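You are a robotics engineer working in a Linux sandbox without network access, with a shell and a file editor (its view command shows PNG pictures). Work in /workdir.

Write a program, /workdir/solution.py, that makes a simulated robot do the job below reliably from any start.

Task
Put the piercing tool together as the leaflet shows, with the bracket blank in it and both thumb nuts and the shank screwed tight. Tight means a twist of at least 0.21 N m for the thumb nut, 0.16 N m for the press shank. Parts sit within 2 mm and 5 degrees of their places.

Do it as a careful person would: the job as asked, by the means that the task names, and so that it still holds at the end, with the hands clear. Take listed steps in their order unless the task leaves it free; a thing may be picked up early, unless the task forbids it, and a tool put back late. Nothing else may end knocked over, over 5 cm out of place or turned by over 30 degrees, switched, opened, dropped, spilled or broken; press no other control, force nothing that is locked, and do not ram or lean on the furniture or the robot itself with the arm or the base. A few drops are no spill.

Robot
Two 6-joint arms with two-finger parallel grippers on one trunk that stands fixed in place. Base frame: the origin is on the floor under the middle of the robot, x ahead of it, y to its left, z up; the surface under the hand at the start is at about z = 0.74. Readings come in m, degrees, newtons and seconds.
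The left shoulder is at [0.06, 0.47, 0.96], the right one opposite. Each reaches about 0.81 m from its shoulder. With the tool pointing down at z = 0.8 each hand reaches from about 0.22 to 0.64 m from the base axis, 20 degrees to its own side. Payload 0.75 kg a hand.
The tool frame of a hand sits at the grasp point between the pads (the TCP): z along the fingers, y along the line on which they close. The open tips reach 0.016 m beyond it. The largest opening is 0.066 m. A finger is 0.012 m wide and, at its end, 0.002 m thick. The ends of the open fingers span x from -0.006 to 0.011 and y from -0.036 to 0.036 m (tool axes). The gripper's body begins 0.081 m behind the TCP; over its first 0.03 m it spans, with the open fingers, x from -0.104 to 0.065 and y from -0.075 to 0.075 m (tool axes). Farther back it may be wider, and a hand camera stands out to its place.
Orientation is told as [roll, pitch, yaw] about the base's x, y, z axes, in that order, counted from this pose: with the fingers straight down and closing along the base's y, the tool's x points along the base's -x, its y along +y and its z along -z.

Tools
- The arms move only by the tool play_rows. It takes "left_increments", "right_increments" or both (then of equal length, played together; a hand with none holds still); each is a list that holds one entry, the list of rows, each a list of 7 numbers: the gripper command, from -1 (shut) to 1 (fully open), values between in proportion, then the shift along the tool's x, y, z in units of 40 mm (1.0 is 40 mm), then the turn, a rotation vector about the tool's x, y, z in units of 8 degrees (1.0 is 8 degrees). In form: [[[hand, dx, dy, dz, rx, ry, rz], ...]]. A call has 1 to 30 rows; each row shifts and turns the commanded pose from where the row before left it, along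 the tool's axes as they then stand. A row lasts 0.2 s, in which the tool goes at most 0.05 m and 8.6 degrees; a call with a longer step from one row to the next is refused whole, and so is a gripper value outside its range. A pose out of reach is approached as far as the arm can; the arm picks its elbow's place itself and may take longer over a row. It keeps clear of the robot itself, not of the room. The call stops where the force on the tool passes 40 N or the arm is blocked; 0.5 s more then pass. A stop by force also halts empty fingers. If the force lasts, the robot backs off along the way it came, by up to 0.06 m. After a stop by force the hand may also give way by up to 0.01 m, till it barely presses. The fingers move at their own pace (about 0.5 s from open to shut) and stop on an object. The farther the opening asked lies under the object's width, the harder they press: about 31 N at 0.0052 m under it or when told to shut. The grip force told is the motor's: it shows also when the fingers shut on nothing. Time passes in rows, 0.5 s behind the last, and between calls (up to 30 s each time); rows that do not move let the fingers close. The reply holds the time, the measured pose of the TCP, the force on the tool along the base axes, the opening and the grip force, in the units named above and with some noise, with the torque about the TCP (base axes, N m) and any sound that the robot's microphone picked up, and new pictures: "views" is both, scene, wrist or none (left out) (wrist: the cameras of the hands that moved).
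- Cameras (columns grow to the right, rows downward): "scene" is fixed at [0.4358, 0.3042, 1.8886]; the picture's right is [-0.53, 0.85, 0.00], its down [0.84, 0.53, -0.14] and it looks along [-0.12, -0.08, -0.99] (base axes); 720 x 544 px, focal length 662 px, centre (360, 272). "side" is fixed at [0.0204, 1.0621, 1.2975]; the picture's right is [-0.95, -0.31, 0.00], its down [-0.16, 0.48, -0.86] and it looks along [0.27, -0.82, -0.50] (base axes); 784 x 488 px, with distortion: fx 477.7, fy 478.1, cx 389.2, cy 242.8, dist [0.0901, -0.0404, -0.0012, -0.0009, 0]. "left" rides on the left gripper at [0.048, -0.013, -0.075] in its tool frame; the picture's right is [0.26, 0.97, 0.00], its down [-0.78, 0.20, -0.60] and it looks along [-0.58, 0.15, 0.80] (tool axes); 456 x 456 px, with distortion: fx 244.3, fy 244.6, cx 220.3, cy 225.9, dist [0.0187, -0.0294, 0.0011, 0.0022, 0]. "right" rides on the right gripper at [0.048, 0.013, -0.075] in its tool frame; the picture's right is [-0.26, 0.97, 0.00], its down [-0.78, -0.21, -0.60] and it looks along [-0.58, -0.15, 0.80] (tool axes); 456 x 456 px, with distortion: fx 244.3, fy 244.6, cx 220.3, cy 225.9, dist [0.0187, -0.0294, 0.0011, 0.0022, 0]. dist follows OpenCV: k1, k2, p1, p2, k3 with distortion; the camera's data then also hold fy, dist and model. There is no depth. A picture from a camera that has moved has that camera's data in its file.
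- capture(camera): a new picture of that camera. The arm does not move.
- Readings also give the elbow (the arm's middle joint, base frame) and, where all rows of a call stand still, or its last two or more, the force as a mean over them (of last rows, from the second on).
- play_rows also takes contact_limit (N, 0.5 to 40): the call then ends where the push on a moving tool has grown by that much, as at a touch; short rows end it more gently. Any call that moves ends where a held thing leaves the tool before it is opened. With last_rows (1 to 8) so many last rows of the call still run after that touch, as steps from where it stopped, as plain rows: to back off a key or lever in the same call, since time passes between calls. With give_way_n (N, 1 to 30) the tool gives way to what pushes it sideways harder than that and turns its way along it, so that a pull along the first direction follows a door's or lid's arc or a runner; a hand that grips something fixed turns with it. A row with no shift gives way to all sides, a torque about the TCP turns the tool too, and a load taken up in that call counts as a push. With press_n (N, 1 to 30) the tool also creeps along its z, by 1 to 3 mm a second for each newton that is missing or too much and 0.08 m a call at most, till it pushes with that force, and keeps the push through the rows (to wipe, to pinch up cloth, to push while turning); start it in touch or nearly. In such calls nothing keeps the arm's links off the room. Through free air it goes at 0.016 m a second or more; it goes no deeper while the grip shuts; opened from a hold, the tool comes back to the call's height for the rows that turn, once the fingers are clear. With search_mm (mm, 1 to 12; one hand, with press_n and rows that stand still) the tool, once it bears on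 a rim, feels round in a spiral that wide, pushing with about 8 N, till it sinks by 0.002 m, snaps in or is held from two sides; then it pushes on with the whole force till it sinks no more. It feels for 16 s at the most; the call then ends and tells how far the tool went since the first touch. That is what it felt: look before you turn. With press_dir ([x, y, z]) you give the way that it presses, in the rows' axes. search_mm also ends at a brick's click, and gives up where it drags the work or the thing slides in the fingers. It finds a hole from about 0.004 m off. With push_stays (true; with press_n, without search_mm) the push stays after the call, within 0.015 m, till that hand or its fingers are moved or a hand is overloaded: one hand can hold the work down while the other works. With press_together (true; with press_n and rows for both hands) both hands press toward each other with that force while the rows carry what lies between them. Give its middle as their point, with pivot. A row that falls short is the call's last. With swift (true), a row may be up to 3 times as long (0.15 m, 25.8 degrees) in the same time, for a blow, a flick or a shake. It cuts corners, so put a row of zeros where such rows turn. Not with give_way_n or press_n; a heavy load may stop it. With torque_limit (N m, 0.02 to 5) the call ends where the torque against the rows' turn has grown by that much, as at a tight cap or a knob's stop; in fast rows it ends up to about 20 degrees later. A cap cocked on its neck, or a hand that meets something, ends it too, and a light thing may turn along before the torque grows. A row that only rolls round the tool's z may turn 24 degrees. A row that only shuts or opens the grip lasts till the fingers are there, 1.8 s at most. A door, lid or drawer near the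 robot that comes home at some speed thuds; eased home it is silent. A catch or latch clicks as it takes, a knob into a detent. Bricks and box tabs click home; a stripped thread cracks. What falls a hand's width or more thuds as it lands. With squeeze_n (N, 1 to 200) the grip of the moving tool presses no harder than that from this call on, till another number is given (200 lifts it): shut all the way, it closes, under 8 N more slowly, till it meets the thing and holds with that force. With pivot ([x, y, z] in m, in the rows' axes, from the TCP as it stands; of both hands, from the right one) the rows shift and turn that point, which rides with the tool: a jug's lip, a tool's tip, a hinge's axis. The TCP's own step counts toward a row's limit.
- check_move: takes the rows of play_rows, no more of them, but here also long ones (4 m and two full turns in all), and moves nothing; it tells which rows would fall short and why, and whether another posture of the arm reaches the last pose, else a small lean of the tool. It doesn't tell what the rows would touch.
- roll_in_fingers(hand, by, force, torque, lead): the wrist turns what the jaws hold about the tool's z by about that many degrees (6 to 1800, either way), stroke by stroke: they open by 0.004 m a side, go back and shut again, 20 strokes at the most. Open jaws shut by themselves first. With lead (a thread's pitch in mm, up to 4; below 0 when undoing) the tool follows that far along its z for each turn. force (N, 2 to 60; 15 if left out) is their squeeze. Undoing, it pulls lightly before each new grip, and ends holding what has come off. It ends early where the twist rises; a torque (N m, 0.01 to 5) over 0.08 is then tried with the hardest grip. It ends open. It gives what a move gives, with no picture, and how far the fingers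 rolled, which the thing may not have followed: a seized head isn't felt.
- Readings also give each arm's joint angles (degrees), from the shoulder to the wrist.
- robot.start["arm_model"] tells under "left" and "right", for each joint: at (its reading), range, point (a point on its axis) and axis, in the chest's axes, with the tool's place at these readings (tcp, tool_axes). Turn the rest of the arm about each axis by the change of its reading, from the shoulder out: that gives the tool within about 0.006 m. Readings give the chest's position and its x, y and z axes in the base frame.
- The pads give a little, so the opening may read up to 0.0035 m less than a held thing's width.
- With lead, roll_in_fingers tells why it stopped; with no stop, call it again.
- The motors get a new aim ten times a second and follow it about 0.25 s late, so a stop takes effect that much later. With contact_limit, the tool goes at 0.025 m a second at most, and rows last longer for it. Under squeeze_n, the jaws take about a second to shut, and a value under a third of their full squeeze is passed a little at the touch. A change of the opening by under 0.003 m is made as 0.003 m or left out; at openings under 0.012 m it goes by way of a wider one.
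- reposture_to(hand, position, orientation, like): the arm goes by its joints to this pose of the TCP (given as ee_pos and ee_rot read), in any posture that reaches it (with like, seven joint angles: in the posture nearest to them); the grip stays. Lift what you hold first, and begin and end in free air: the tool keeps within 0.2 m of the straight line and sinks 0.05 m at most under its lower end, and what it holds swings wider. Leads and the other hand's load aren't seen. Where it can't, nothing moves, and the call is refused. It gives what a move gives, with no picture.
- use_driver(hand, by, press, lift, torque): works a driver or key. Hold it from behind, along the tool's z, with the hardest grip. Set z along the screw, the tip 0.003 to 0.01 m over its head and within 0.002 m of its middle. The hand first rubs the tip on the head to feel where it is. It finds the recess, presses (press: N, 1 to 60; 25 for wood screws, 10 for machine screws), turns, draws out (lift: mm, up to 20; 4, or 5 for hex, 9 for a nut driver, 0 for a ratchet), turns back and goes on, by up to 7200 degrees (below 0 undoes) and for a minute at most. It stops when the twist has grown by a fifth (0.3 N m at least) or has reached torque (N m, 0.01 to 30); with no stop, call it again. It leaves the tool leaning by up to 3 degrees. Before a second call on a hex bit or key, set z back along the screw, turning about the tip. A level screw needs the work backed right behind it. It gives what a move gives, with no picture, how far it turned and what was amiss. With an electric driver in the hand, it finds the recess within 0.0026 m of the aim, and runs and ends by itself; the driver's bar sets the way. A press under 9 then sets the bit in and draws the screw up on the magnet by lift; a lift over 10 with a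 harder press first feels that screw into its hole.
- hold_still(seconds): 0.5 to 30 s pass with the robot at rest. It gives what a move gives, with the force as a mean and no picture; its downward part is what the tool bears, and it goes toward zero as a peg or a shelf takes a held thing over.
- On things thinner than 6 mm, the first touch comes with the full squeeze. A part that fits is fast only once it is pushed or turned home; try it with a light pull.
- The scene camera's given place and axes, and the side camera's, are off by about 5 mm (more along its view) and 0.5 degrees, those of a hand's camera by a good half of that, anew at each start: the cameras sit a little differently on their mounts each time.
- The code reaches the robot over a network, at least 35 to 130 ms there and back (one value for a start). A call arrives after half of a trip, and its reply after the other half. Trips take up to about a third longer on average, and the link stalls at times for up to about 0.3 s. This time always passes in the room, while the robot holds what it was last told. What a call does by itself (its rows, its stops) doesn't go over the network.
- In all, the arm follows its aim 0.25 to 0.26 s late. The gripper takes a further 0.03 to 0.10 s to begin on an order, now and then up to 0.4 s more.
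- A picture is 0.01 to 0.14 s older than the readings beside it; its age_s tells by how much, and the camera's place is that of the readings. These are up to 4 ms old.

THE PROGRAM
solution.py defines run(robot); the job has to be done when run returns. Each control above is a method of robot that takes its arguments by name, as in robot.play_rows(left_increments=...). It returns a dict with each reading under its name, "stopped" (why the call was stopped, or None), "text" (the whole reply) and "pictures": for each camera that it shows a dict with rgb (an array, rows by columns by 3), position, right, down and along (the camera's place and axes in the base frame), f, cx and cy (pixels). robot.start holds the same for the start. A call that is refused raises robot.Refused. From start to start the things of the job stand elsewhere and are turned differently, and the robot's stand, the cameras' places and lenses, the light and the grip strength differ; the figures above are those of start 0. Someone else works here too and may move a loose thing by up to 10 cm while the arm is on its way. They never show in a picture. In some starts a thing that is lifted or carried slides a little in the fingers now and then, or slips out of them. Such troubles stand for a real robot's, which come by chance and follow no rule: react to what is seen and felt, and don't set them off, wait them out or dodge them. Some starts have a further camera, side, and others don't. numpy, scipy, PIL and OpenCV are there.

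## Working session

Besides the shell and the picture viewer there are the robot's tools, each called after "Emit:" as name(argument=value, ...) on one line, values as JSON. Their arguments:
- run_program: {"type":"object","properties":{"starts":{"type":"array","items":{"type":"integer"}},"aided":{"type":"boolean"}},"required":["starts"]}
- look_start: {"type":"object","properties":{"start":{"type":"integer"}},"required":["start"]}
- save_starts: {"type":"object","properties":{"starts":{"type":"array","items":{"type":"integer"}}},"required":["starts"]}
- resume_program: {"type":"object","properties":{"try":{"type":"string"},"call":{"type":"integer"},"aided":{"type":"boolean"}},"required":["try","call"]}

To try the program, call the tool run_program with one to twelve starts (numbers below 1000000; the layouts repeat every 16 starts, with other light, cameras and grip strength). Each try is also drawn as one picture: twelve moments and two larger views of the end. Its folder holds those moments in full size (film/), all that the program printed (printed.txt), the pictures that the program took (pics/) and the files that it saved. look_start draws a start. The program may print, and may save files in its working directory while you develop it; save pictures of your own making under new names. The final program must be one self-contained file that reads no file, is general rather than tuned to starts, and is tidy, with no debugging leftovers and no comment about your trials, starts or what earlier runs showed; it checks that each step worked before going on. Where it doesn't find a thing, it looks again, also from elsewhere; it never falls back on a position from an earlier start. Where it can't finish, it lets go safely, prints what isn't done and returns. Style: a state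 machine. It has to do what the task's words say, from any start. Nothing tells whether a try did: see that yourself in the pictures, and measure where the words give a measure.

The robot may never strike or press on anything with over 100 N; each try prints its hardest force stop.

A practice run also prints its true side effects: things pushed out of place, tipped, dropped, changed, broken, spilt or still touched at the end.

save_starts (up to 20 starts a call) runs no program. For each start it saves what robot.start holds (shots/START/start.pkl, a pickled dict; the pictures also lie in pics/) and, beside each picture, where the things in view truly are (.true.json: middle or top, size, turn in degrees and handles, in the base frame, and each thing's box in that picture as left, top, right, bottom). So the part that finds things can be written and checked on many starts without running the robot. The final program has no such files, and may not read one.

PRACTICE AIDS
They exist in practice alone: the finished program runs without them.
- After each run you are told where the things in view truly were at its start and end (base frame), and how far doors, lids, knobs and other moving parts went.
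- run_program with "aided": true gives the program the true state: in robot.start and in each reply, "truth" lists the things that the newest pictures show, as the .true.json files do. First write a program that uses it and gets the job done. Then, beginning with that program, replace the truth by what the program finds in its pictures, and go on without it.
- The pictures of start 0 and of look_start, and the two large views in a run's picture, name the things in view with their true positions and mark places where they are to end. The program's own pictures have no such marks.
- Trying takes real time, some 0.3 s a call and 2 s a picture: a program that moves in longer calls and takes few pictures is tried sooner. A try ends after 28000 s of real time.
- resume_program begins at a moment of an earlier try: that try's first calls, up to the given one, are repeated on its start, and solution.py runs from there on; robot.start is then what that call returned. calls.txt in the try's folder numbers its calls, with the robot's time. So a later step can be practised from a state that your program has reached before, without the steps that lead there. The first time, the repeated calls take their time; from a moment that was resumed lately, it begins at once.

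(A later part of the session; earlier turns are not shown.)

```bash
cd /workdir && cat src/s45_arm.py src/s47_hand.py src/s50_table.py src/s55_clear.py
```

```text
# ------------------------------------------------------------------ driving an arm

WIDEST = 66 * MM
ROW_SHIFT, ROW_TURN, ROWS_PER_CALL = 40 * MM, 8 * DEG, 30
PLAY = np.array([0.3, 0.55, 0.38, 0, 0, 0]) * DEG
UNMOVED = np.array([0.04, 0.04, 0.05, 0, 0, 0]) * DEG


class Arm:
    """Moves one arm, in the terms of its own readings, and makes up for the play of its joints.

    A joint follows its aim only once that leads it by the joint's play; lead keeps count of that.
    """

    def __init__(self, robot, side):
        self.robot, self.side = robot, side
        self.grip = 1.0
        self.lead = np.zeros(6)
        self.note(robot.start)

    def note(self, reply):
        side = self.side
        mirror = -1 if side == "left" else 1
        q = np.radians(reply[side + "_joint angles"])[[0, 1, 3, 4, 5, 6]] * [mirror, 1, 1, mirror, 1, mirror]
        told = pose(Rotation.from_euler("xyz", reply[side + "_ee_rot"], degrees=True).as_matrix() @ TOOL_DOWN,
                    reply[side + "_ee_pos"])
        weights = np.array([8, 8, 8, 1, 1, 1])
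        J = jacobian(side, q) * weights[:, None]
        self.joints = q + np.linalg.solve(J.T @ J + np.eye(6), J.T @ (weights * between(tool_at(side, q), told)))
        self.opening = reply[side + "_opening"]
        self.force = np.array(reply[side + "_contact_force"], float)
        self.reply = reply

    def _aims_along(self, path):
        """The joints to aim at so that the arm passes along path."""
        aims, lead, reached = [], np.zeros(6), self.joints.copy()
        for q in path:
            moves = np.abs(q - reached) >= UNMOVED
            lead = np.where(moves, np.sign(q - reached) * PLAY, lead)
            reached = np.where(moves, q, reached)
            aims.append(reached + lead)
        return aims, lead

    def _rows_to(self, aims):
        rows, last = [], self.joints + self.lead
        for aim in aims:
            step = between(tool_at(self.side, last), tool_at(self.side, aim))
            count = int(max(length(step[:3]) / (1.2 * ROW_SHIFT), length(step[3:]) / (1.05 * ROW_TURN))) + 1
            for k in range(count):
                A, B = (tool_at(self.side, last + (aim - last) * share / count) for share in (k, k + 1))
                step = between(A, B)
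                row = [self.grip, *(step[:3] @ A[:3, :3] / ROW_SHIFT), *(step[3:] @ A[:3, :3] / ROW_TURN)]
                rows.append(([float(v) for v in row], last + (aim - last) * (k + 1) / count))
            last = aim
        return rows

    def _timed(self, path, pace):
        """One point of path for each row: at most pace apart, and closer at both ends."""
        path = np.vstack([self.joints, path])
        poses = [tool_at(self.side, q) for q in path]
        steps = np.array([between(A, B) for A, B in zip(poses, poses[1:])])
        spans = np.max([np.linalg.norm(steps[:, :3], axis=1), np.linalg.norm(steps[:, 3:], axis=1) * pace / (7.5 * DEG),
                        np.abs(np.diff(path, axis=0)).max(1) * pace / (9 * DEG)], 0)
        along = np.concatenate([[0], np.cumsum(spans + 1e-9)])
        for count in range(1, 400):
            sizes = np.minimum(np.minimum(np.arange(count) + 1, count - np.arange(count)) * 12 * MM, pace)
            if sizes.sum() >= along[-1]:
                break
        marks = np.cumsum(sizes) * along[-1] / sizes.sum()
        return np.stack([np.interp(marks, along, joint) for joint in path.T], 1)

    def play(self, rows, **options):
        self.note(self.robot.play_rows(**{self.side + "_increments": [rows]}, **options))
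        return self.reply["stopped"]

    def follow(self, path, pace=36 * MM, **options):
        """Passes along the joints of path; returns why it was stopped, or None."""
        start = self.joints
        aims, due_lead = self._aims_along(self._timed(path, pace))
        rows = self._rows_to(aims)
        for first in range(0, len(rows), ROWS_PER_CALL):
            batch = rows[first:first + ROWS_PER_CALL]
            stopped = self.play([row for row, _ in batch], **options)
            lead = batch[-1][1] - self.joints
            if stopped or np.abs(lead).max() > 8 * DEG:
                self.lead = np.zeros(6)
                return stopped or "the arm fell short"
        moved = (np.abs(self.joints - start) >= UNMOVED) & (due_lead * (self.joints - start) >= 0) & ((due_lead != 0) | (PLAY == 0))
        trust = 0.0 if options else 1.0 if np.abs(self.joints - start).max() > 8 * DEG else 0.5
        self.lead = lead + trust * (np.where(moved, due_lead, np.clip(lead, -PLAY, PLAY)) - lead)
        return None

    def set_opening(self, opening, **options):
        self.grip = float(np.clip(2 * opening / WIDEST - 1, -1, 1))
        self.rest(**options)

    def rest(self, rows=1, **options):
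        return self.play([[self.grip] + [0.0] * 6] * rows, **options)

    def capture(self):
        """A picture from the hand's camera, taken once the arm has come to rest."""
        for _ in range(4):
            before = tool_at(self.side, self.joints)
            self.rest(views="wrist")
            if length(between(before, tool_at(self.side, self.joints))[:3]) < 1.5 * MM:
                break
        return Picture(self.reply["pictures"][self.side])


# ------------------------------------------------------------------ where a hand truly is

JOINT_ERRORS = np.array([0.8, 1.2, 2.0, 2.0, 3.0, 2.5]) * DEG
JOINT_GIVE = np.array([0.0, 0.1, 0.15, 0.5, 0.5, 0.0]) * DEG  # for each N m
DRIFT, DRIFT_RANGE = spread_of(0.8, 0.25), 0.08


class Hand(Arm):
    """An arm with its errors: an offset and some give in each joint, and a drift that changes along the way."""
    size = 18

    def __init__(self, robot, side, belief):
        self.belief, self.errors = belief, np.zeros(18)
        self.read_pose = None
        belief.add(self, linalg.block_diag(np.diag(JOINT_ERRORS ** 2), np.diag(JOINT_GIVE ** 2), DRIFT))
        super().__init__(robot, side)
        mount = inverse(self.read_pose) @ Picture(robot.start["pictures"][side]).told_pose
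        self.camera = Frame(self, mount, spread_of(2.5, 0.3))
        self.held = None

    def note(self, reply):
        super().note(reply)
        before, self.read_pose = self.read_pose, tool_at(self.side, self.joints)
        if before is not None:
            step = between(before, self.read_pose)
            self.forget_drift(length(step[:3]) + 0.1 * length(step[3:]))

    def forget_drift(self, way):
        kept = np.concatenate([np.ones(12), np.full(6, np.exp(-way / DRIFT_RANGE))])
        self.belief.redefine(self, kept[:, None] * self.belief.rows_of(self),
                             linalg.block_diag(np.zeros((12, 12)), (1 - kept[-1] ** 2) * DRIFT))
        self.correct((kept - 1) * self.errors)

    def correct(self, step):
        self.errors = self.errors + step
        self.__dict__.pop("pose", None)

    def joint_errors(self, q):
        return self.errors[:6] + self.errors[6:12] * gravity_load(self.side, q)

    @property
    def true_joints(self):
        return self.joints + self.joint_errors(self.joints)

    def pose(self):
        return nudged(tool_at(self.side, self.true_joints), self.errors[12:])

    def rows(self):
        J = jacobian(self.side, self.true_joints)
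        return np.hstack([J, J * gravity_load(self.side, self.joints), np.eye(6)]) @ self.belief.rows_of(self)

    def reading_at(self, T):
        """The joints' readings at which the tool truly is at T."""
        q = joints_for(self.side, nudged(T, -self.errors[12:]))
        return q - self.joint_errors(q)

    def line_to(self, T):
        """The readings along the straight way of the tool to T."""
        step = between(self.pose, T)
        count = int(length(step[:3]) / (8 * MM) + length(step[3:]) / (3 * DEG)) + 1
        return np.array([self.reading_at(nudged(self.pose, step * (k + 1) / count)) for k in range(count)])


# ------------------------------------------------------------------ finding things on the table

CELL = 2 * MM
MAP_CORNER, MAP_SIZE = np.array([-0.1, -0.9]), (560, 950)  # rows run along x, columns along y
MAP_POINTS = np.dstack([*np.meshgrid(*[c + CELL * np.arange(n) for c, n in zip(MAP_CORNER, MAP_SIZE)], indexing="ij"),
                        np.full(MAP_SIZE, TABLE)]).astype(np.float32)


def disc(radius):
    size = 2 * int(round(radius / CELL)) + 1
    return cv2.getStructuringElement(cv2.MORPH_ELLIPSE, (size, size))


def fill_hull(image, cells, value=1):
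    """Fills the convex hull of (row, column) points, given with fractions."""
    hull = cv2.convexHull(np.round(np.clip(cells[:, ::-1], -8000, 8000) * 16).astype(np.int32))
    cv2.fillConvexPoly(image, hull, value, cv2.LINE_8, 4)


def ramp(values, low, high):
    return np.clip((values - low) / (high - low), 0, 1).astype(np.float32)


class Find:
    """A kind of thing that may rest at a place, with how well its silhouette explains what is seen there."""

    def __init__(self, kind, rest, place, gain, likeness):
        self.kind, self.rest, self.place, self.gain, self.likeness = kind, rest, place, gain, likeness
        self.pose = rest.at(*place)


class TableView:
    """A picture laid out on the table's plane, with a measure of what is not bare wood."""

    def __init__(self, picture, camera, screens):
        self.eye = camera[:3, 3]
        seen = carry(inverse(camera), MAP_POINTS)
        pixels = picture.project(seen)
        sharp = (np.linalg.norm(seen, axis=2) * np.sqrt(np.linalg.norm(seen, axis=2) / (self.eye[2] - TABLE))
                 < 3.4 * MM * picture.focal[0])
        self.known = picture.covers(pixels) & (seen[..., 2] > 0.02) & sharp
        for shape, T, margin in screens:
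            self.known &= ~self.silhouette(shape, T, margin)
        self.in_sight = self.known.copy()
        logs = np.log(picture.sample(cv2.GaussianBlur(picture.rgb, (0, 0), 0.8), pixels) + 8)
        warmth, greenness = logs[..., 0] - logs[..., 2], 2 * logs[..., 1] - logs[..., 0] - logs[..., 2]
        x, y = MAP_POINTS[..., 0], MAP_POINTS[..., 1]
        middle = self.known & (x > 0.2) & (x < 0.75) & (y > -0.4) & (y < 0.7)
        if middle.sum() < 500:
            middle = np.ones(MAP_SIZE, bool)
        wood = middle & (warmth > np.percentile(warmth[middle], 80) - 0.15)
        warmth, greenness = warmth - np.median(warmth[wood]), greenness - np.median(greenness[wood])
        self.wood = self._largest_areas(self.known & (np.abs(warmth) < 0.12) & (np.abs(greenness) < 0.09))
        top = np.zeros(MAP_SIZE, np.uint8)
        if self.wood.any():
            fill_hull(top, np.argwhere(self.wood & ~ndimage.binary_erosion(self.wood)))
        self.top = top > 0
        self.known &= cv2.erode(top, disc(4 * MM)) > 0
        light, weight = logs.mean(2), self.wood.astype(np.float32)
        near = [cv2.blur(m, (17, 17)) + 0.01 * cv2.blur(m, (81, 81)) for m in (light * weight, weight)]
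        self.light = light - near[0] / np.maximum(near[1], 1e-6)
        brass, red = ramp(greenness, 0.09, 0.22), ramp(-greenness, 0.25, 0.5)
        self.matter = np.max([ramp(-warmth, 0.07, 0.27), ramp(-self.light, 0.35, 0.7), ramp(self.light, 0.2, 0.45), brass, red], 0)
        self.colours = {"brass": brass, "red": red, "steel": np.clip(self.matter - brass - red, 0, 1),
                        "orange": ramp(warmth, 0.05, 0.12) * (1 - brass) * (1 - red)}

    @staticmethod
    def _largest_areas(mask):
        _, labels, stats, _ = cv2.connectedComponentsWithStats(cv2.morphologyEx(mask.astype(np.uint8), cv2.MORPH_OPEN, disc(4 * MM)))
        return (labels > 0) & (stats[labels, cv2.CC_STAT_AREA] * CELL ** 2 > 0.004)

    def _cast(self, shape, T):
        """For each solid, the cells on which its corners fall as seen from the eye."""
        for corners, _ in shape.solids:
            points = carry(T, corners)
            stretch = (self.eye[2] - TABLE) / np.maximum(self.eye[2] - points[:, 2:], 4 * MM)
            yield (self.eye[:2] + (points[:, :2] - self.eye[:2]) * stretch - MAP_CORNER) / CELL

    def silhouette(self, shape, T, margin=0.0):
        mask = np.zeros(MAP_SIZE, np.uint8)
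        for cells in self._cast(shape, T):
            fill_hull(mask, cells)
        return (cv2.dilate(mask, disc(margin)) if margin else mask) > 0

    def _template(self, shape, T):
        """The softened silhouette with a border, and the cell at which it begins."""
        solids = list(self._cast(shape, T))
        cells = np.vstack(solids)
        low = np.maximum(np.floor(cells.min(0)).astype(int) - 5, -200)
        size = np.minimum(np.ceil(cells.max(0)).astype(int) + 6, np.array(MAP_SIZE) + 200) - low
        fine = 3 if size.max() < 150 else 1
        mask = np.zeros(np.maximum(size, 1) * fine, np.float32)
        for cells in solids:
            fill_hull(mask, (cells - low + 0.5) * fine - 0.5)
        mask = cv2.resize(mask, None, fx=1 / fine, fy=1 / fine, interpolation=cv2.INTER_AREA)
        return cv2.GaussianBlur(mask, (0, 0), 0.6), low

    @staticmethod
    def _window(image, low, size):
        return cv2.warpAffine(image, np.array([[1.0, 0, -low[1]], [0, 1.0, -low[0]]]), (int(size[1]), int(size[0])),
                              flags=cv2.INTER_NEAREST)

    def match(self, kind, rest, place, reach, yaws, free):
        """The best place for kind within reach of place, judged on the free cells; None if nothing there is like it."""
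        weight = free.astype(np.float32)
        matter = (self.colours["orange"] if kind.colour == "orange" else self.matter) * weight
        least_seen, slack, best = 0.12 if kind is LEAFLET else 0.62, np.ceil(np.ones(2) * reach / CELL).astype(int), None
        for yaw in yaws:
            template, low = self._template(kind.shape, rest.at(place[0], place[1], yaw))
            window = low - slack, np.array(template.shape) + 2 * slack
            overlap = cv2.matchTemplate(self._window(matter, *window), template, cv2.TM_CCORR)
            energy = np.maximum(cv2.matchTemplate(self._window(weight, *window), template ** 2, cv2.TM_CCORR), 1e-3)
            seen = energy / max((template ** 2).sum(), 1e-3)
            gain = np.where(seen > least_seen, overlap ** 2 / energy * (1 if kind is LEAFLET else np.sqrt(seen)), 0)
            step = np.array(np.unravel_index(gain.argmax(), gain.shape))
            if gain.max() > (best[0] if best else 0):
                best = gain.max(), yaw, step - slack, template, low, overlap[tuple(step)], energy[tuple(step)]
        if best is None:
            return None
        gain, yaw, step, template, low, overlap, energy = best
        around = self._window(matter, low + step, template.shape) * cv2.dilate((template > 0.5).astype(np.uint8), disc(8 * MM))
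        likeness = overlap / np.sqrt(energy * (around ** 2).sum() + 1e-6)
        share, brass = ((self._window(self.colours[name] * weight, low + step, template.shape) * template).sum() / overlap
                        for name in (kind.colour, "brass"))
        if overlap < (0.4 if energy < 250 else 0.6) * energy or likeness < 0.72:
            return None
        if share < (0.2 if kind.colour == "brass" else 0.4) or (kind.colour == "steel" and kind is not LEAFLET and brass > 0.15):
            return None
        usual = rest is kind.rests[kind in (PUNCH, SHANK)]
        return Find(kind, rest, (*(np.array(place[:2]) + step * CELL), yaw), gain * (1 if usual else 0.8), likeness)

    def match_all_ways(self, kind, rest, place, reach, free):
        stride = np.clip(4 * MM / kind.shape.radius, 4 * DEG, 12 * DEG)
        yaws = np.arange(-125, -54, 5) * DEG if kind is LEAFLET else np.arange(0, rest.period + 1e-6, stride)
        find = self.match(kind, rest, place, reach, yaws, free)
        for _ in range(2):
            if find:
                yaws = find.place[2] + (np.linspace(-1, 1, 7) * stride if rest.period else np.zeros(1))
                find = self.match(kind, rest, find.place, 0.15 * kind.shape.radius + 4 * MM, yaws, free)
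        return find

    def search(self, kinds, free):
        """What rests on the free cells: of the kinds, those that explain the patches there best."""
        finds, free, tried = [], free.copy(), {}
        for _ in range(3):
            rivals = []
            for colour in sorted({kind.colour for kind in kinds}):
                patches = cv2.morphologyEx(((self.colours[colour] > 0.4) & free).astype(np.uint8), cv2.MORPH_CLOSE, disc(2 * MM))
                for column, row, columns, rows, area in cv2.connectedComponentsWithStats(patches)[2][1:]:
                    key = colour, column, row, columns, rows, area
                    if area >= 14 and key not in tried:
                        tried[key] = self._explain([k for k in kinds if k.colour == colour], key, free)
                        rivals += tried[key]
            for find in sorted(rivals, key=lambda rival: -rival.gain):
                cells = self.silhouette(find.kind.shape, find.pose)
                if find.kind is LEAFLET:
                    fits = all(other.kind is not LEAFLET for other in finds)
                else:
                    fits = (free & cells).sum() > 0.7 * (self.known & cells).sum() and (
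                        find.kind.shape.radius > 40 * MM or self.shows(find.kind.shape, find.pose))
                if fits:
                    finds.append(find)
                    free &= ~self.silhouette(find.kind.shape, find.pose, 12 * MM if find.kind is LEAFLET else 4 * MM)
        return finds

    def _explain(self, kinds, patch, free):
        _, column, row, columns, rows, area = patch
        middle = MAP_CORNER + CELL * np.array([row + rows / 2, column + columns / 2])
        finds = []
        for kind in kinds:
            for rest in kind.rests[kind is PUNCH:]:
                height = carry(rest.pose, kind.shape.middle)[2] * (kind is not LEAFLET)
                place = middle + (self.eye[:2] - middle) * min(height / (self.eye[2] - TABLE), 0.8)
                size = self._template(kind.shape, rest.at(*place, -90 * DEG))[0].sum()
                if (0.1 if kind is LEAFLET else 0.3) * size < area < 14 * size:
                    reach = CELL * np.array([rows, columns]) / 2 + 0.25 * kind.shape.radius
                    finds.append(self.match_all_ways(kind, rest, place, reach, free))
        return [find for find in finds if find]

    def shows(self, shape, T):
        """Whether a thing there would be in plain view, with the table round it."""
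        cells = self.silhouette(shape, T, 6 * MM)
        return (cells & self.known).sum() > 0.85 * cells.sum()

    def bare(self, shape, T, reach):
        """Whether nothing within reach of there fills such a thing's silhouette."""
        template, low = self._template(shape, T)
        slack = int(reach / CELL)
        window = self._window(np.where(self.known, self.matter, np.float32(0.5)), low - slack, np.array(template.shape) + 2 * slack)
        return cv2.matchTemplate(window, template, cv2.TM_CCORR).max() < 0.3 * (template ** 2).sum()

    def lightness(self, shape, T):
        cells = self.silhouette(shape, T) & self.known
        return float(np.median(self.light[cells])) if cells.any() else 0.0


# ------------------------------------------------------------------ keeping clear of things

FAR_ENOUGH = 30 * MM


def lattice(first, second, *counts):
    """Points all through the solid between two rectangles."""
    u, v, w = (grid.reshape(-1, 1) for grid in np.meshgrid(*[np.linspace(0, 1, n) for n in counts]))
    a, b, c, d = first[:, None] * (1 - w) + second[:, None] * w
    return ((a * (1 - u) + b * u) * (1 - v) + (d * (1 - u) + c * u) * v) * MM


def hand_points(side, opening):
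    """Points all over a hand in the tool's frame, and the margin that each has to keep."""
    y, camera = opening / MM / 2, -13 if side == "left" else 13
    fingers, body = [], []
    for s in (1, -1):
        knuckle = rectangle(-20, 18, s * (y + 4.9), s * (y + 25.3), -35)
        fingers.append(lattice(rectangle(-1.9, 8.4, s * y, s * (y + 2.5), 16.5), knuckle, 3, 2, 10))
        body.append(lattice(rectangle(-26, 28, s * (y + 9), s * (y + 28), -48),
                            rectangle(-28, 15, s * (y + 9), s * (y + 32), -75), 4, 2, 3))
    for (x0, x1, y0, y1, z0, z1), counts in (((-28, 30, -75, 75, -81, -81), (5, 11, 1)),
                                             ((38, 65, camera - 10, camera + 10, -68, -90), (3, 3, 2)),
                                             ((-108, -60, -22, 22, -96, -134), (4, 4, 2)),
                                             ((-38, 30, -35, 35, -110, -230), (2, 3, 5))):
        body.append(lattice(rectangle(x0, x1, y0, y1, z0), rectangle(x0, x1, y0, y1, z1), *counts))
    fingers, body = np.vstack(fingers), np.vstack(body)
    return np.vstack([fingers, body]), np.concatenate([np.zeros(len(fingers)), np.full(len(body), 3 * MM)])


def part_points(shape):
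    return np.vstack([shape.corners, shape.points[::4]])


def carry_all(poses, points):
    return (points @ poses[:, :3, :3].transpose(0, 2, 1) + poses[:, None, :3, 3]).astype(np.float32)


class Obstacles:
    """Solids, each continued straight down to the table: what is clear of them can be reached from above."""

    def __init__(self, bodies):
        self.groups = []
        for shape, T, margin in bodies:
            solids = []
            for corners, _ in shape.solids:
                tops = carry(T, corners)
                planes = ConvexHull(np.vstack([tops, tops * [1, 1, 0]])).equations
                solids.append((np.unique(planes.round(6), axis=0) - [0, 0, 0, margin]).astype(np.float32))
            corners = carry(T, shape.corners)
            self.groups.append(((corners.min(0) - margin) * [1, 1, 0], corners.max(0) + margin, solids))

    def gaps(self, points, far=FAR_ENOUGH):
        """The distance of each point from the nearest solid, told up to far."""
        flat = points.reshape(-1, 3)
        gaps, least, most = np.full(len(flat), far, np.float32), flat.min(0) - far, flat.max(0) + far
        x, y, z = np.ascontiguousarray(flat.T)
        for low, high, solids in self.groups:
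            if (low < most).all() and (high > least).all():
                near = np.nonzero((z < high[2] + far) & (x > low[0] - far) & (x < high[0] + far)
                                  & (y > low[1] - far) & (y < high[1] + far))[0]
                close = flat[near].T
                gaps[near] = np.min([gaps[near]] + [(planes[:, :3] @ close + planes[:, 3:]).max(0) for planes in solids], 0)
        return gaps.reshape(points.shape[:-1])

    def crowding(self, side, opening, tools):
        """What it costs to have the hand at each of the poses: infinity where it would touch something."""
        points, margins = hand_points(side, opening)
        points = carry_all(tools, points)
        gaps = self.gaps(points, 12 * MM) - margins
        closeness = np.clip(1 - gaps / (8 * MM), 0, 1) ** 2
        over_table = (points[..., 2] - TABLE - 2.5 * margins).min(1)
        return np.where((gaps.min(1) < 0.8 * MM) | (over_table < 0.3 * MM), np.inf, 2 * closeness.max(1) + 0.1 * closeness.sum(1))
```

```bash
cd /workdir && cat src/s60_bench.py src/s65_plan.py src/s70_moves.py
```

```text
# ------------------------------------------------------------------ what is on the table

WALL = Shape(500).box(0, 100, -1500, 1500, 0, 1500)
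WORK_AREA = ((MAP_POINTS[..., 0] > 0.19) & (MAP_POINTS[..., 0] < 0.74) & (MAP_POINTS[..., 1] > -0.44)
             & (MAP_POINTS[..., 1] < 0.72))


class Thing(Frame):
    def __init__(self, room, kind, rest, place, shift, turn):
        super().__init__(room, np.eye(4), np.zeros((6, 6)))
        self.kind, self.examined, self.failures = kind, False, []
        self.lay(room, rest, place, shift, turn)

    def lay(self, room, rest, place, shift, turn):
        """It rests on the table, within about shift (mm) and turn (degrees) of the place."""
        T = rest.at(*place)
        spread = spread_of(np.array([shift, shift, 0.15]), np.array([0.05, 0.05, turn if rest.period else 0]))
        self.put(room, T, carried_spread(lever(T[:3, 3] - [*place[:2], TABLE]), spread))
        self.rest = rest

    @property
    def place(self):
        return self.rest.place_of(self.pose)

    @property
    def middle(self):
        return carry(self.pose, self.kind.shape.middle)

    def doubt(self, other):
        """The standard deviation of its position relative to another frame."""
        return np.sqrt(np.trace(carried_spread(self.seen_from(other)[1][:3], self.belief.spread)))


class View:
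    """A picture with the camera that took it; it holds as long as that camera stays where it is."""

    def __init__(self, bench, camera, picture):
        self.bench, self.belief, self.camera, self.picture = bench, bench.belief, camera, picture
        self.hand = camera.parent if isinstance(camera.parent, Hand) else None
        self.fingers = [(finger_shape(self.hand.opening), self.hand.pose, 1.5 * MM)] if self.hand else []

    def _hiding(self, bodies):
        def hidden(points):
            found = np.zeros(len(points), bool)
            for shape, T, margin in bodies:
                change = inverse(T) @ camera
                ahead = np.nonzero(~found)[0]
                found[ahead] = shape.hides(carry(change, points[ahead]), change[:3, 3], margin)
            return found

        camera = self.camera.pose
        return hidden

    def _in_front_of(self, thing):
        """The bodies that may hide a part of the thing."""
        eye, bodies = self.camera.pose[:3, 3], self.fingers + self.bench.robot_bodies(self.hand)
        ray = thing.middle - eye
        for other in self.bench.things:
            way = other.middle - eye
            apart = length(way - ray * np.clip(way @ ray / (ray @ ray), 0, 1))
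            if other is not thing and apart < other.kind.shape.radius + thing.kind.shape.radius:
                bodies.append((other.kind.shape, other.pose, 0.3 * MM))
        return bodies

    def fit(self, thing, jump=0, stand_in_for=None):
        """The thing's outline, sought as far away as it is in doubt or may have jumped (in its parent's axes)."""
        expected, rows = thing.seen_from(self.camera)
        turned = axes_change(self.camera.pose[:3, :3].T @ thing.parent.pose[:3, :3])
        spread = carried_spread(rows, self.belief.spread) + thing.kind.roughness
        wide = spread + carried_spread(turned, jump + np.zeros((6, 6)))
        outline = fit_outline(self.picture, thing.kind.shape, expected, wide, self._hiding(self._in_front_of(stand_in_for or thing)))
        if outline:
            outline.jumped = self._evidence(outline, wide) - self._evidence(outline, spread) > 4
        return outline

    @staticmethod
    def _evidence(outline, spread):
        mix = np.eye(6) + spread @ outline.information
        return 0.5 * (outline.pull @ np.linalg.solve(mix, spread @ outline.pull) - np.linalg.slogdet(mix)[1])

    def _accept(self, frame, outline, roughness):
        blur = np.linalg.inv(np.eye(6) + outline.information @ roughness)
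        self.belief.update(frame.seen_from(self.camera)[1], blur @ outline.information, blur @ outline.pull)

    def observe(self, thing, jump=0):
        """Improves the belief by this sight of the thing: True if it was seen, False if missed, None if out of view."""
        outline = self.fit(thing, jump)
        if outline is None:
            return None
        if outline.share < thing.kind.least_share:
            return False
        if outline.jumped:
            thing.loosen(jump)
        self._accept(thing, outline, thing.kind.roughness)
        return True

    def observe_fingers(self):
        """Learns how the camera sits on the hand."""
        fingers, roughness = Frame(self.hand, np.eye(4), np.zeros((6, 6))), spread_of(0.15, 0.1)
        expected, rows = fingers.seen_from(self.camera)
        outline = fit_outline(self.picture, self.fingers[0][0], expected,
                              carried_spread(rows, self.belief.spread) + roughness, self._hiding([]))
        if outline and outline.share > 0.5:
            self._accept(fingers, outline, roughness)
        self.belief.remove(fingers)


class Bench:
    """All that the program knows: the hands, the things and the bare parts of the table."""

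    def __init__(self, robot):
        self.robot, self.belief = robot, Belief()
        self.room = Room(self.belief)
        self.hands = [Hand(robot, side, self.belief) for side in SIDES]
        self.scene_camera = Frame(self.room, Picture(robot.start["pictures"]["scene"]).told_pose, spread_of(6, 0.5))
        self.things = []
        self.top = np.zeros(MAP_SIZE, bool)
        self.unseen = WORK_AREA.copy()
        self.strange = np.zeros(MAP_SIZE, bool)

    def first(self, kind):
        return next((thing for thing in self.things if thing.kind is kind), None)

    def fitted(self, kind):
        base = self.first(BASE)
        return base if kind is BASE else next(thing for thing in self.things if thing.kind is kind and thing.parent is base)

    def loose(self):
        return [thing for thing in self.things if thing.parent is self.room and thing.kind not in (BASE, LEAFLET)]

    def forget(self, thing):
        self.things.remove(thing)
        self.belief.remove(thing)

    def robot_bodies(self, but=None):
        return [(TRUNK, np.eye(4), 8 * MM)] + [(arm_shape(hand.side, hand.true_joints), np.eye(4), 8 * MM)
                                               for hand in self.hands if hand is not but]

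    def obstacles(self, but=None):
        far_edge = MAP_POINTS[self.top][:, 0].max(initial=0.66)
        bodies = [(TRUNK, np.eye(4), 8 * MM), (WALL, pose(p=(far_edge, 0, 0)), 0.0)]
        for thing in self.things:
            if thing is not but and not isinstance(thing.parent, Hand):
                margin = 10 * MM if thing.kind is LEAFLET else 2 * MM if thing in self.loose() else 0.0
                bodies.append((thing.kind.shape, thing.pose, margin))
        return Obstacles(bodies)

    def look(self, hand):
        return View(self, hand.camera, hand.capture())

    def look_from_above(self):
        return View(self, self.scene_camera, Picture(self.robot.capture(camera="scene")["pictures"]["scene"]))

    def survey(self, view):
        """Forgets the loose things that are seen to be gone and notes what else the view shows on the table."""
        loose = self.loose()
        screens = self.robot_bodies(view.hand) + [(shape, T, 12 * MM) for shape, T, _ in view.fingers]
        screens += [(thing.kind.shape, thing.pose, 14 * MM if thing.kind is LEAFLET else 4 * MM)
                    for thing in self.things if thing not in loose]
        table = TableView(view.picture, view.camera.pose, screens)
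        free = table.known.copy()
        for thing in loose:
            shape, reach = thing.kind.shape, 4 * MM + 2 * thing.doubt(view.camera)
            if table.shows(shape, thing.pose) and table.bare(shape, thing.pose, reach):
                self.forget(thing)
            else:
                free &= ~table.silhouette(shape, thing.pose, reach)
        once = [kind for kind in (BASE, LEAFLET) if self.first(kind)]
        for find in table.search([kind for kind in KINDS if kind not in once], free):
            self._note(find, table)
            free &= ~table.silhouette(find.kind.shape, find.pose, 8 * MM)
        self.top |= table.top
        self.unseen &= ~table.in_sight
        self.strange = np.where(table.known, free & (table.matter > 0.5), self.strange)

    def _note(self, find, table):
        kind, (x, y, yaw) = find.kind, find.place
        if kind in TWINS:
            kind = TOP_PLATE if table.lightness(kind.shape, find.pose) > 0.18 else PUNCH_PLATE
        if kind is BASE:
            yaw = wrapped(yaw + 90 * DEG, np.pi) - 90 * DEG
        shift = 12 if kind in (BASE, LEAFLET) else 3.5
        turn = np.clip(2.5 * MM / kind.shape.radius / DEG, 2, 7)
        self.things.append(Thing(self.room, kind, kind.rests[find.kind.rests.index(find.rest)], (x, y, yaw), shift, turn))

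    def examine(self, view, thing):
        """Tells a loose thing from its twin and its two ends apart; returns whether it was seen where expected."""
        x, y, yaw = thing.place
        guesses = [(thing.kind, thing.rest, yaw)]
        if thing.rest.period > np.pi:
            guesses.append((thing.kind, thing.rest, yaw + np.pi))
        if thing.kind in TWINS:
            guesses.append((TWINS[thing.kind], TWINS[thing.kind].rests[0], yaw))
        if len(guesses) > 1:
            merits = []
            for kind, rest, turned in guesses:
                rival = Thing(self.room, kind, rest, (x, y, turned), 4, 5)
                outline = view.fit(rival, stand_in_for=thing)
                merits.append(outline.merit if outline else -1)
                self.belief.remove(rival)
            if np.argmax(merits) > 0:
                thing.kind, rest, yaw = guesses[np.argmax(merits)]
                thing.lay(self.room, rest, (x, y, yaw), 4, 5)
        thing.examined = bool(view.observe(thing, spread_of(np.array([4, 4, 0]), np.array([0, 0, 4 * (thing.rest.period > 0)]))))
        return thing.examined


# ------------------------------------------------------------------ planning how a part gets to its seat

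LOOK_RISE, HOVER = 45 * MM, 8 * MM
GAP_TO_TAKE, GAP_TO_LET_GO = 4.5 * MM, 2.5 * MM
COST_OF_A_STOP, STEEPEST = 4.0, 56 * DEG


def spins(kind, upright):
    """The turns about its own axis that leave a part as it is, and its y axis level."""
    angles = np.arange(0, 360, 15) if kind.round and upright else [0] if kind.period > np.pi else [0, 180]
    return np.array([pose(rot_z(angle * DEG)) for angle in angles])


def grasps(kind):
    """The tool's poses on a part that are worth trying."""
    leans = [0, 3, 6, 10, 15, 20, 26, 32, 38, 44] + ([50, 56, 70, 90, 110] if len(kind.rests) > 1 else [])
    tools = [kind.grip.tool(lean * DEG) for lean in sorted({*leans, *(-lean for lean in leans)})]
    if kind.period > np.pi:
        across = pose(p=kind.grip.middle) @ pose(rot_z(np.pi), -rot_z(np.pi) @ kind.grip.middle)
        tools += [across @ tool for tool in tools]
    return np.array(tools)


def posture_costs(side, tools, rise):
    """What it costs the arm to be at the tool poses and to rise from there."""
    cost = sum(strain(joints_for(side, raised(tools, height))) for height in (0, rise))
    slant = np.arccos(np.clip(-tools[..., 2, 2], -1, 1))
    return np.where(slant > STEEPEST + 0.5 * DEG, np.inf, cost + (slant / (32 * DEG)) ** 2)


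def holding_costs(side, tools, rise, obstacles, opening):
    cost = posture_costs(side, tools, rise)
    possible = np.isfinite(cost)
    if possible.any():
        cost[possible] += obstacles.crowding(side, opening, tools[possible])
    return cost


class Leg:
    """One carry: the hand takes the part, turned by spin, at grasp; to its seat, or to a stop (rest, place) on the table."""

    def __init__(self, thing, hand, spin, grasp, stop, cost):
        self.thing, self.hand, self.spin, self.grasp, self.stop, self.cost = thing, hand, spin, grasp, stop, cost


class Planner:
    """Finds the cheapest way of a loose part to a step's seat, if need be with stops on the table for a new grip."""

    def __init__(self, bench, thing, step):
        self.bench, self.thing, self.step, self.kind = bench, thing, step, thing.kind
        self.obstacles = bench.obstacles(but=thing)
        self.grasps = grasps(self.kind)

    def table_costs(self, side, tools):
        return holding_costs(side, tools, LOOK_RISE, self.obstacles, self.kind.grip.width + 2 * GAP_TO_TAKE)

    def seats(self):
        return self.bench.fitted(self.step.host).pose @ self.step.seat @ spins(self.kind, True)

    def seat_costs(self, side, grasps):
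        """For each grasp and each turn of the part on its seat."""
        step = self.step
        tools = raised(self.seats()[None] @ grasps[:, None], step.drop)
        cost = holding_costs(side, tools, step.entry + HOVER - step.drop, self.obstacles, self.kind.grip.width + 2 * GAP_TO_LET_GO)
        cost += (tilt_of(tools) / (25 * DEG)) ** 2
        if step.torque:
            cost += np.where(tilt_of(tools) > 4 * DEG, 12, 0)
        return cost

    def _taking_costs(self, side):
        """For each grasp and each of the part's spins as it lies."""
        tools = (self.thing.pose @ spins(self.kind, self.thing.rest is self.kind.rests[0]))[None] @ self.grasps[:, None]
        cost = self.table_costs(side, tools)
        for failed in self.thing.failures:
            cost += 1.5 * (np.einsum("...ij,ij->...", tools[..., :3, :3], failed[:3, :3]) > 1 + 2 * np.cos(20 * DEG))
        return cost

    def _stops(self):
        """The rests and places where the part has room on bare table, and what each costs."""
        clear = cv2.erode((self.bench.top & ~self.bench.unseen).astype(np.uint8), disc(24 * MM)) > 0
        strange = cv2.morphologyEx(self.bench.strange.astype(np.uint8), cv2.MORPH_OPEN, disc(4 * MM))
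        clear &= cv2.dilate(strange, disc(14 * MM)) == 0
        spots = [(x, y) for x in np.arange(0.215, 0.56, 0.022) for y in np.arange(-0.2, 0.46, 0.022)]
        stops, costs = [], []
        for rest in self.kind.rests[self.kind is PUNCH:2 if self.kind in (PUNCH, SHANK) else 1]:
            places = [(x, y, yaw) for x, y in spots for yaw in np.arange(0, rest.period + 1e-9, rest.period / 12 or 1)[:12]]
            points = carry_all(np.array([rest.at(*place) for place in places]), part_points(self.kind.shape)[::2])
            cells = np.round((points[..., :2] - MAP_CORNER) / CELL).astype(int)
            on_table = np.nonzero(clear[cells[..., 0], cells[..., 1]].all(1))[0]
            gaps = self.obstacles.gaps(points[on_table]).min(1) if len(on_table) else []
            for k, gap in zip(on_table, gaps):
                if gap > 6 * MM:
                    stops.append((rest, places[k]))
                    costs.append(COST_OF_A_STOP + 1.5 * (1 - gap / FAR_ENOUGH) ** 2)
        return stops, np.array(costs)

    def _tools_at(self, stops):
        poses = np.array([rest.at(*place) for rest, place in stops])[:, None] @ spins(self.kind, stops[0][0] is self.kind.rests[0])
        return poses[:, None] @ self.grasps[:, None]

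    def _by_way_of_stops(self, taking, seating):
        """The costs of finishing from each hold (hand and grasp) and the first stop on the way; None for no stop."""
        stops, stop_costs = self._stops()
        if not stops:
            return seating, None
        groups = [[stop for stop in stops if stop[0] is rest] for rest in self.kind.rests]
        holds = np.vstack([np.hstack([posture_costs(side, tools, LOOK_RISE).min(2) for side in SIDES])
                           for tools in map(self._tools_at, filter(None, groups))])
        checked = set()
        while True:
            finishing, choices = seating, []
            for _ in range(2):
                leaving = holds + finishing
                through = holds + (leaving.min(1) + stop_costs)[:, None]
                choices.append((np.where(through.min(0) < seating, through.argmin(0), -1), leaving))
                finishing = np.minimum(seating, through.min(0))
            hold, way = (taking + finishing).argmin(), []
            for first_stops, leaving in reversed(choices):
                if first_stops[hold] < 0:
                    break
                way.append(first_stops[hold])
                hold = leaving[way[-1]].argmin()
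            if checked.issuperset(way) or np.isinf((taking + finishing).min()):
                return finishing, stops[way[0]] if way else None
            for k in set(way) - checked:
                tools = self._tools_at([stops[k]])[0]
                holds[k] = np.hstack([self.table_costs(side, tools).min(1) for side in SIDES])
                checked.add(k)

    def first_leg(self):
        """The first carry of the cheapest way; None if there is no way."""
        by_spin = np.vstack([self._taking_costs(side) for side in SIDES])
        taking = by_spin.min(1)
        finishing, stop = np.hstack([self.seat_costs(side, self.grasps).min(1) for side in SIDES]), None
        if (taking + finishing).min() > taking.min() + finishing.min() + COST_OF_A_STOP:
            finishing, stop = self._by_way_of_stops(taking, finishing)
        hold = (taking + finishing).argmin()
        if np.isinf(taking[hold] + finishing[hold]):
            return None
        hand, grasp = divmod(hold, len(self.grasps))
        spin = spins(self.kind, self.thing.rest is self.kind.rests[0])[by_spin[hold].argmin()]
        return Leg(self.thing, self.bench.hands[hand], spin, self.grasps[grasp], stop, taking[hold] + finishing[hold])


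# ------------------------------------------------------------------ moving a hand

class Trouble(Exception):
    """Something did not go as it should."""


class Route:
    """Finds a way for a hand and what it holds through free air: straight up, across and straight down."""
    ROOMY = 22 * MM

    def __init__(self, bench, hand):
        self.hand, self.obstacles = hand, bench.obstacles()
        self.points = hand_points(hand.side, hand.opening)[0]
        if hand.held:
            self.points = np.vstack([self.points, carry(hand.held.local, part_points(hand.held.kind.shape))])

    def gaps(self, tools):
        points = carry_all(tools, self.points)
        return np.minimum(self.obstacles.gaps(points), points[..., 2] - TABLE).min(1)

    def _column(self, T, extra):
        """The joints from T straight up till there is room, and extra beyond that, as far as the arm reaches."""
        tools = np.array([raised(T, height) for height in np.arange(0, 0.3, 0.01)])
        joints = joints_for(self.hand.side, tools)
        within_reach = np.append(np.isfinite(strain(joints[1:])), False).argmin()
        roomy = np.append(self.gaps(tools) >= self.ROOMY, True).argmax()
        return joints[:min(within_reach, roomy + int(extra / 0.01)) + 1]

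    def _across(self, first, last, pull):
        """From first to last by way of postures that are drawn in towards the shoulder by that share."""
        drawn_in = [q + pull * np.array([0, -5 * DEG - q[1], 100 * DEG - q[2], -q[3], 80 * DEG - q[4], 0]) for q in (first, last)]
        corners = [first, *drawn_in, last]
        return np.vstack([first] + [np.linspace(a, b, int(np.abs(b - a).max() / (2 * DEG)) + 2)[1:] for a, b in zip(corners, corners[1:])])

    def to(self, T):
        """The readings along the best way to the tool pose T."""
        hand, best = self.hand, (np.inf, None)
        for extra in (0, 0.04, 0.1):
            up, down = self._column(hand.pose, extra), self._column(T, extra)[::-1]
            up[0] = hand.true_joints
            for pull in (0, 0.2, 0.5, 1):
                across = self._across(up[-1], down[0], pull)
                tools = np.array([tool_at(hand.side, q) for q in across])
                gaps, way = self.gaps(tools), np.linalg.norm(np.diff(tools[:, :3, 3], axis=0), axis=1)
                cost = 0.01 * (len(up) + len(down)) + (way + 0.002) @ (1 + 60 * np.clip(1 - gaps[1:] / self.ROOMY, 0, 1) ** 2)
                if cost < best[0] and gaps.min() >= min(8 * MM, 0.7 * gaps[0], 0.7 * gaps[-1]):
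                    best = cost, np.vstack([up, across, down])
        if best[1] is None:
            raise Trouble("no free way for the " + hand.side + " hand")
        return np.array([q - hand.joint_errors(q) for q in best[1][1:-1]] + [hand.reading_at(T)])


def travel(bench, hand, T):
    stopped = hand.follow(Route(bench, hand).to(T))
    if stopped:
        raise Trouble(stopped)


def glide(hand, T, pace=15 * MM):
    stopped = hand.follow(hand.line_to(T), pace)
    if stopped:
        raise Trouble(stopped)


def miss(hand, T, point=(0, 0, TIPS)):
    """How far a point of the tool's frame is from where it would be with the tool at T."""
    return carry(T, point) - carry(hand.pose, point)


def settle(hand, T, tolerance, point=(0, 0, TIPS), tries=4):
    """Goes to T again until the point lies within the tolerance sideways, and roughly at its height."""
    for _ in range(tries):
        off = miss(hand, T, point)
        if length(off[:2]) < tolerance and abs(off[2]) < max(tolerance, 1.2 * MM):
            return True
        glide(hand, T)
    return False


def lower(hand, T, pace, push):
    """Goes down to T until something holds the hand up with about that push; returns the way that is left."""
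    for _ in range(8):
        left = -miss(hand, T)[2]
        stopped = hand.follow(hand.line_to(T), pace, contact_limit=push)
        now_left = -miss(hand, T)[2]
        if not stopped or now_left < 1 * MM or left - now_left < 1.5 * MM:
            break
    return now_left


def park(bench, hand):
    end = 1 if hand.side == "left" else -1
    T = pose(rot_z(end * 90 * DEG) @ TOOL_DOWN, (0.06, end * 0.72, 1.04))
    if length(miss(hand, T)) > 40 * MM:
        travel(bench, hand, T)


def viewpoint(bench, hand, point, distance, shunned=()):
    """A tool pose from which the camera sees the point clear of the fingers, unlike the shunned poses; or None."""
    mount = hand.camera.local
    sight = mount[:3, :3] @ [0, -0.37, 0.93]
    tools, costs = [], []
    for yaw in np.arange(0, 360, 15) * DEG:
        for pitch in np.array([-45, -30, -15, 0, 15, 30]) * DEG:
            R = rot_z(yaw) @ rot_y(pitch) @ TOOL_DOWN
            for stretch in (1, 1.25, 1.5):
                tools.append(pose(R, point - R @ (mount[:3, 3] + stretch * distance * sight)))
                costs.append(3 * (stretch - 1) + 4 * (1 + (R @ sight)[2]))
    tools = np.array(tools)
    costs = costs + posture_costs(hand.side, tools, 10 * MM)
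    for other in shunned:
        costs += 4 * np.exp(2 * (np.einsum("nij,ij->n", tools[:, :3, :3], other[:3, :3]) - 3))
    possible = np.nonzero(np.isfinite(costs))[0]
    if len(possible):
        possible = possible[Route(bench, hand).gaps(tools[possible]) > 20 * MM]
    return tools[possible[costs[possible].argmin()]] if len(possible) else None
```

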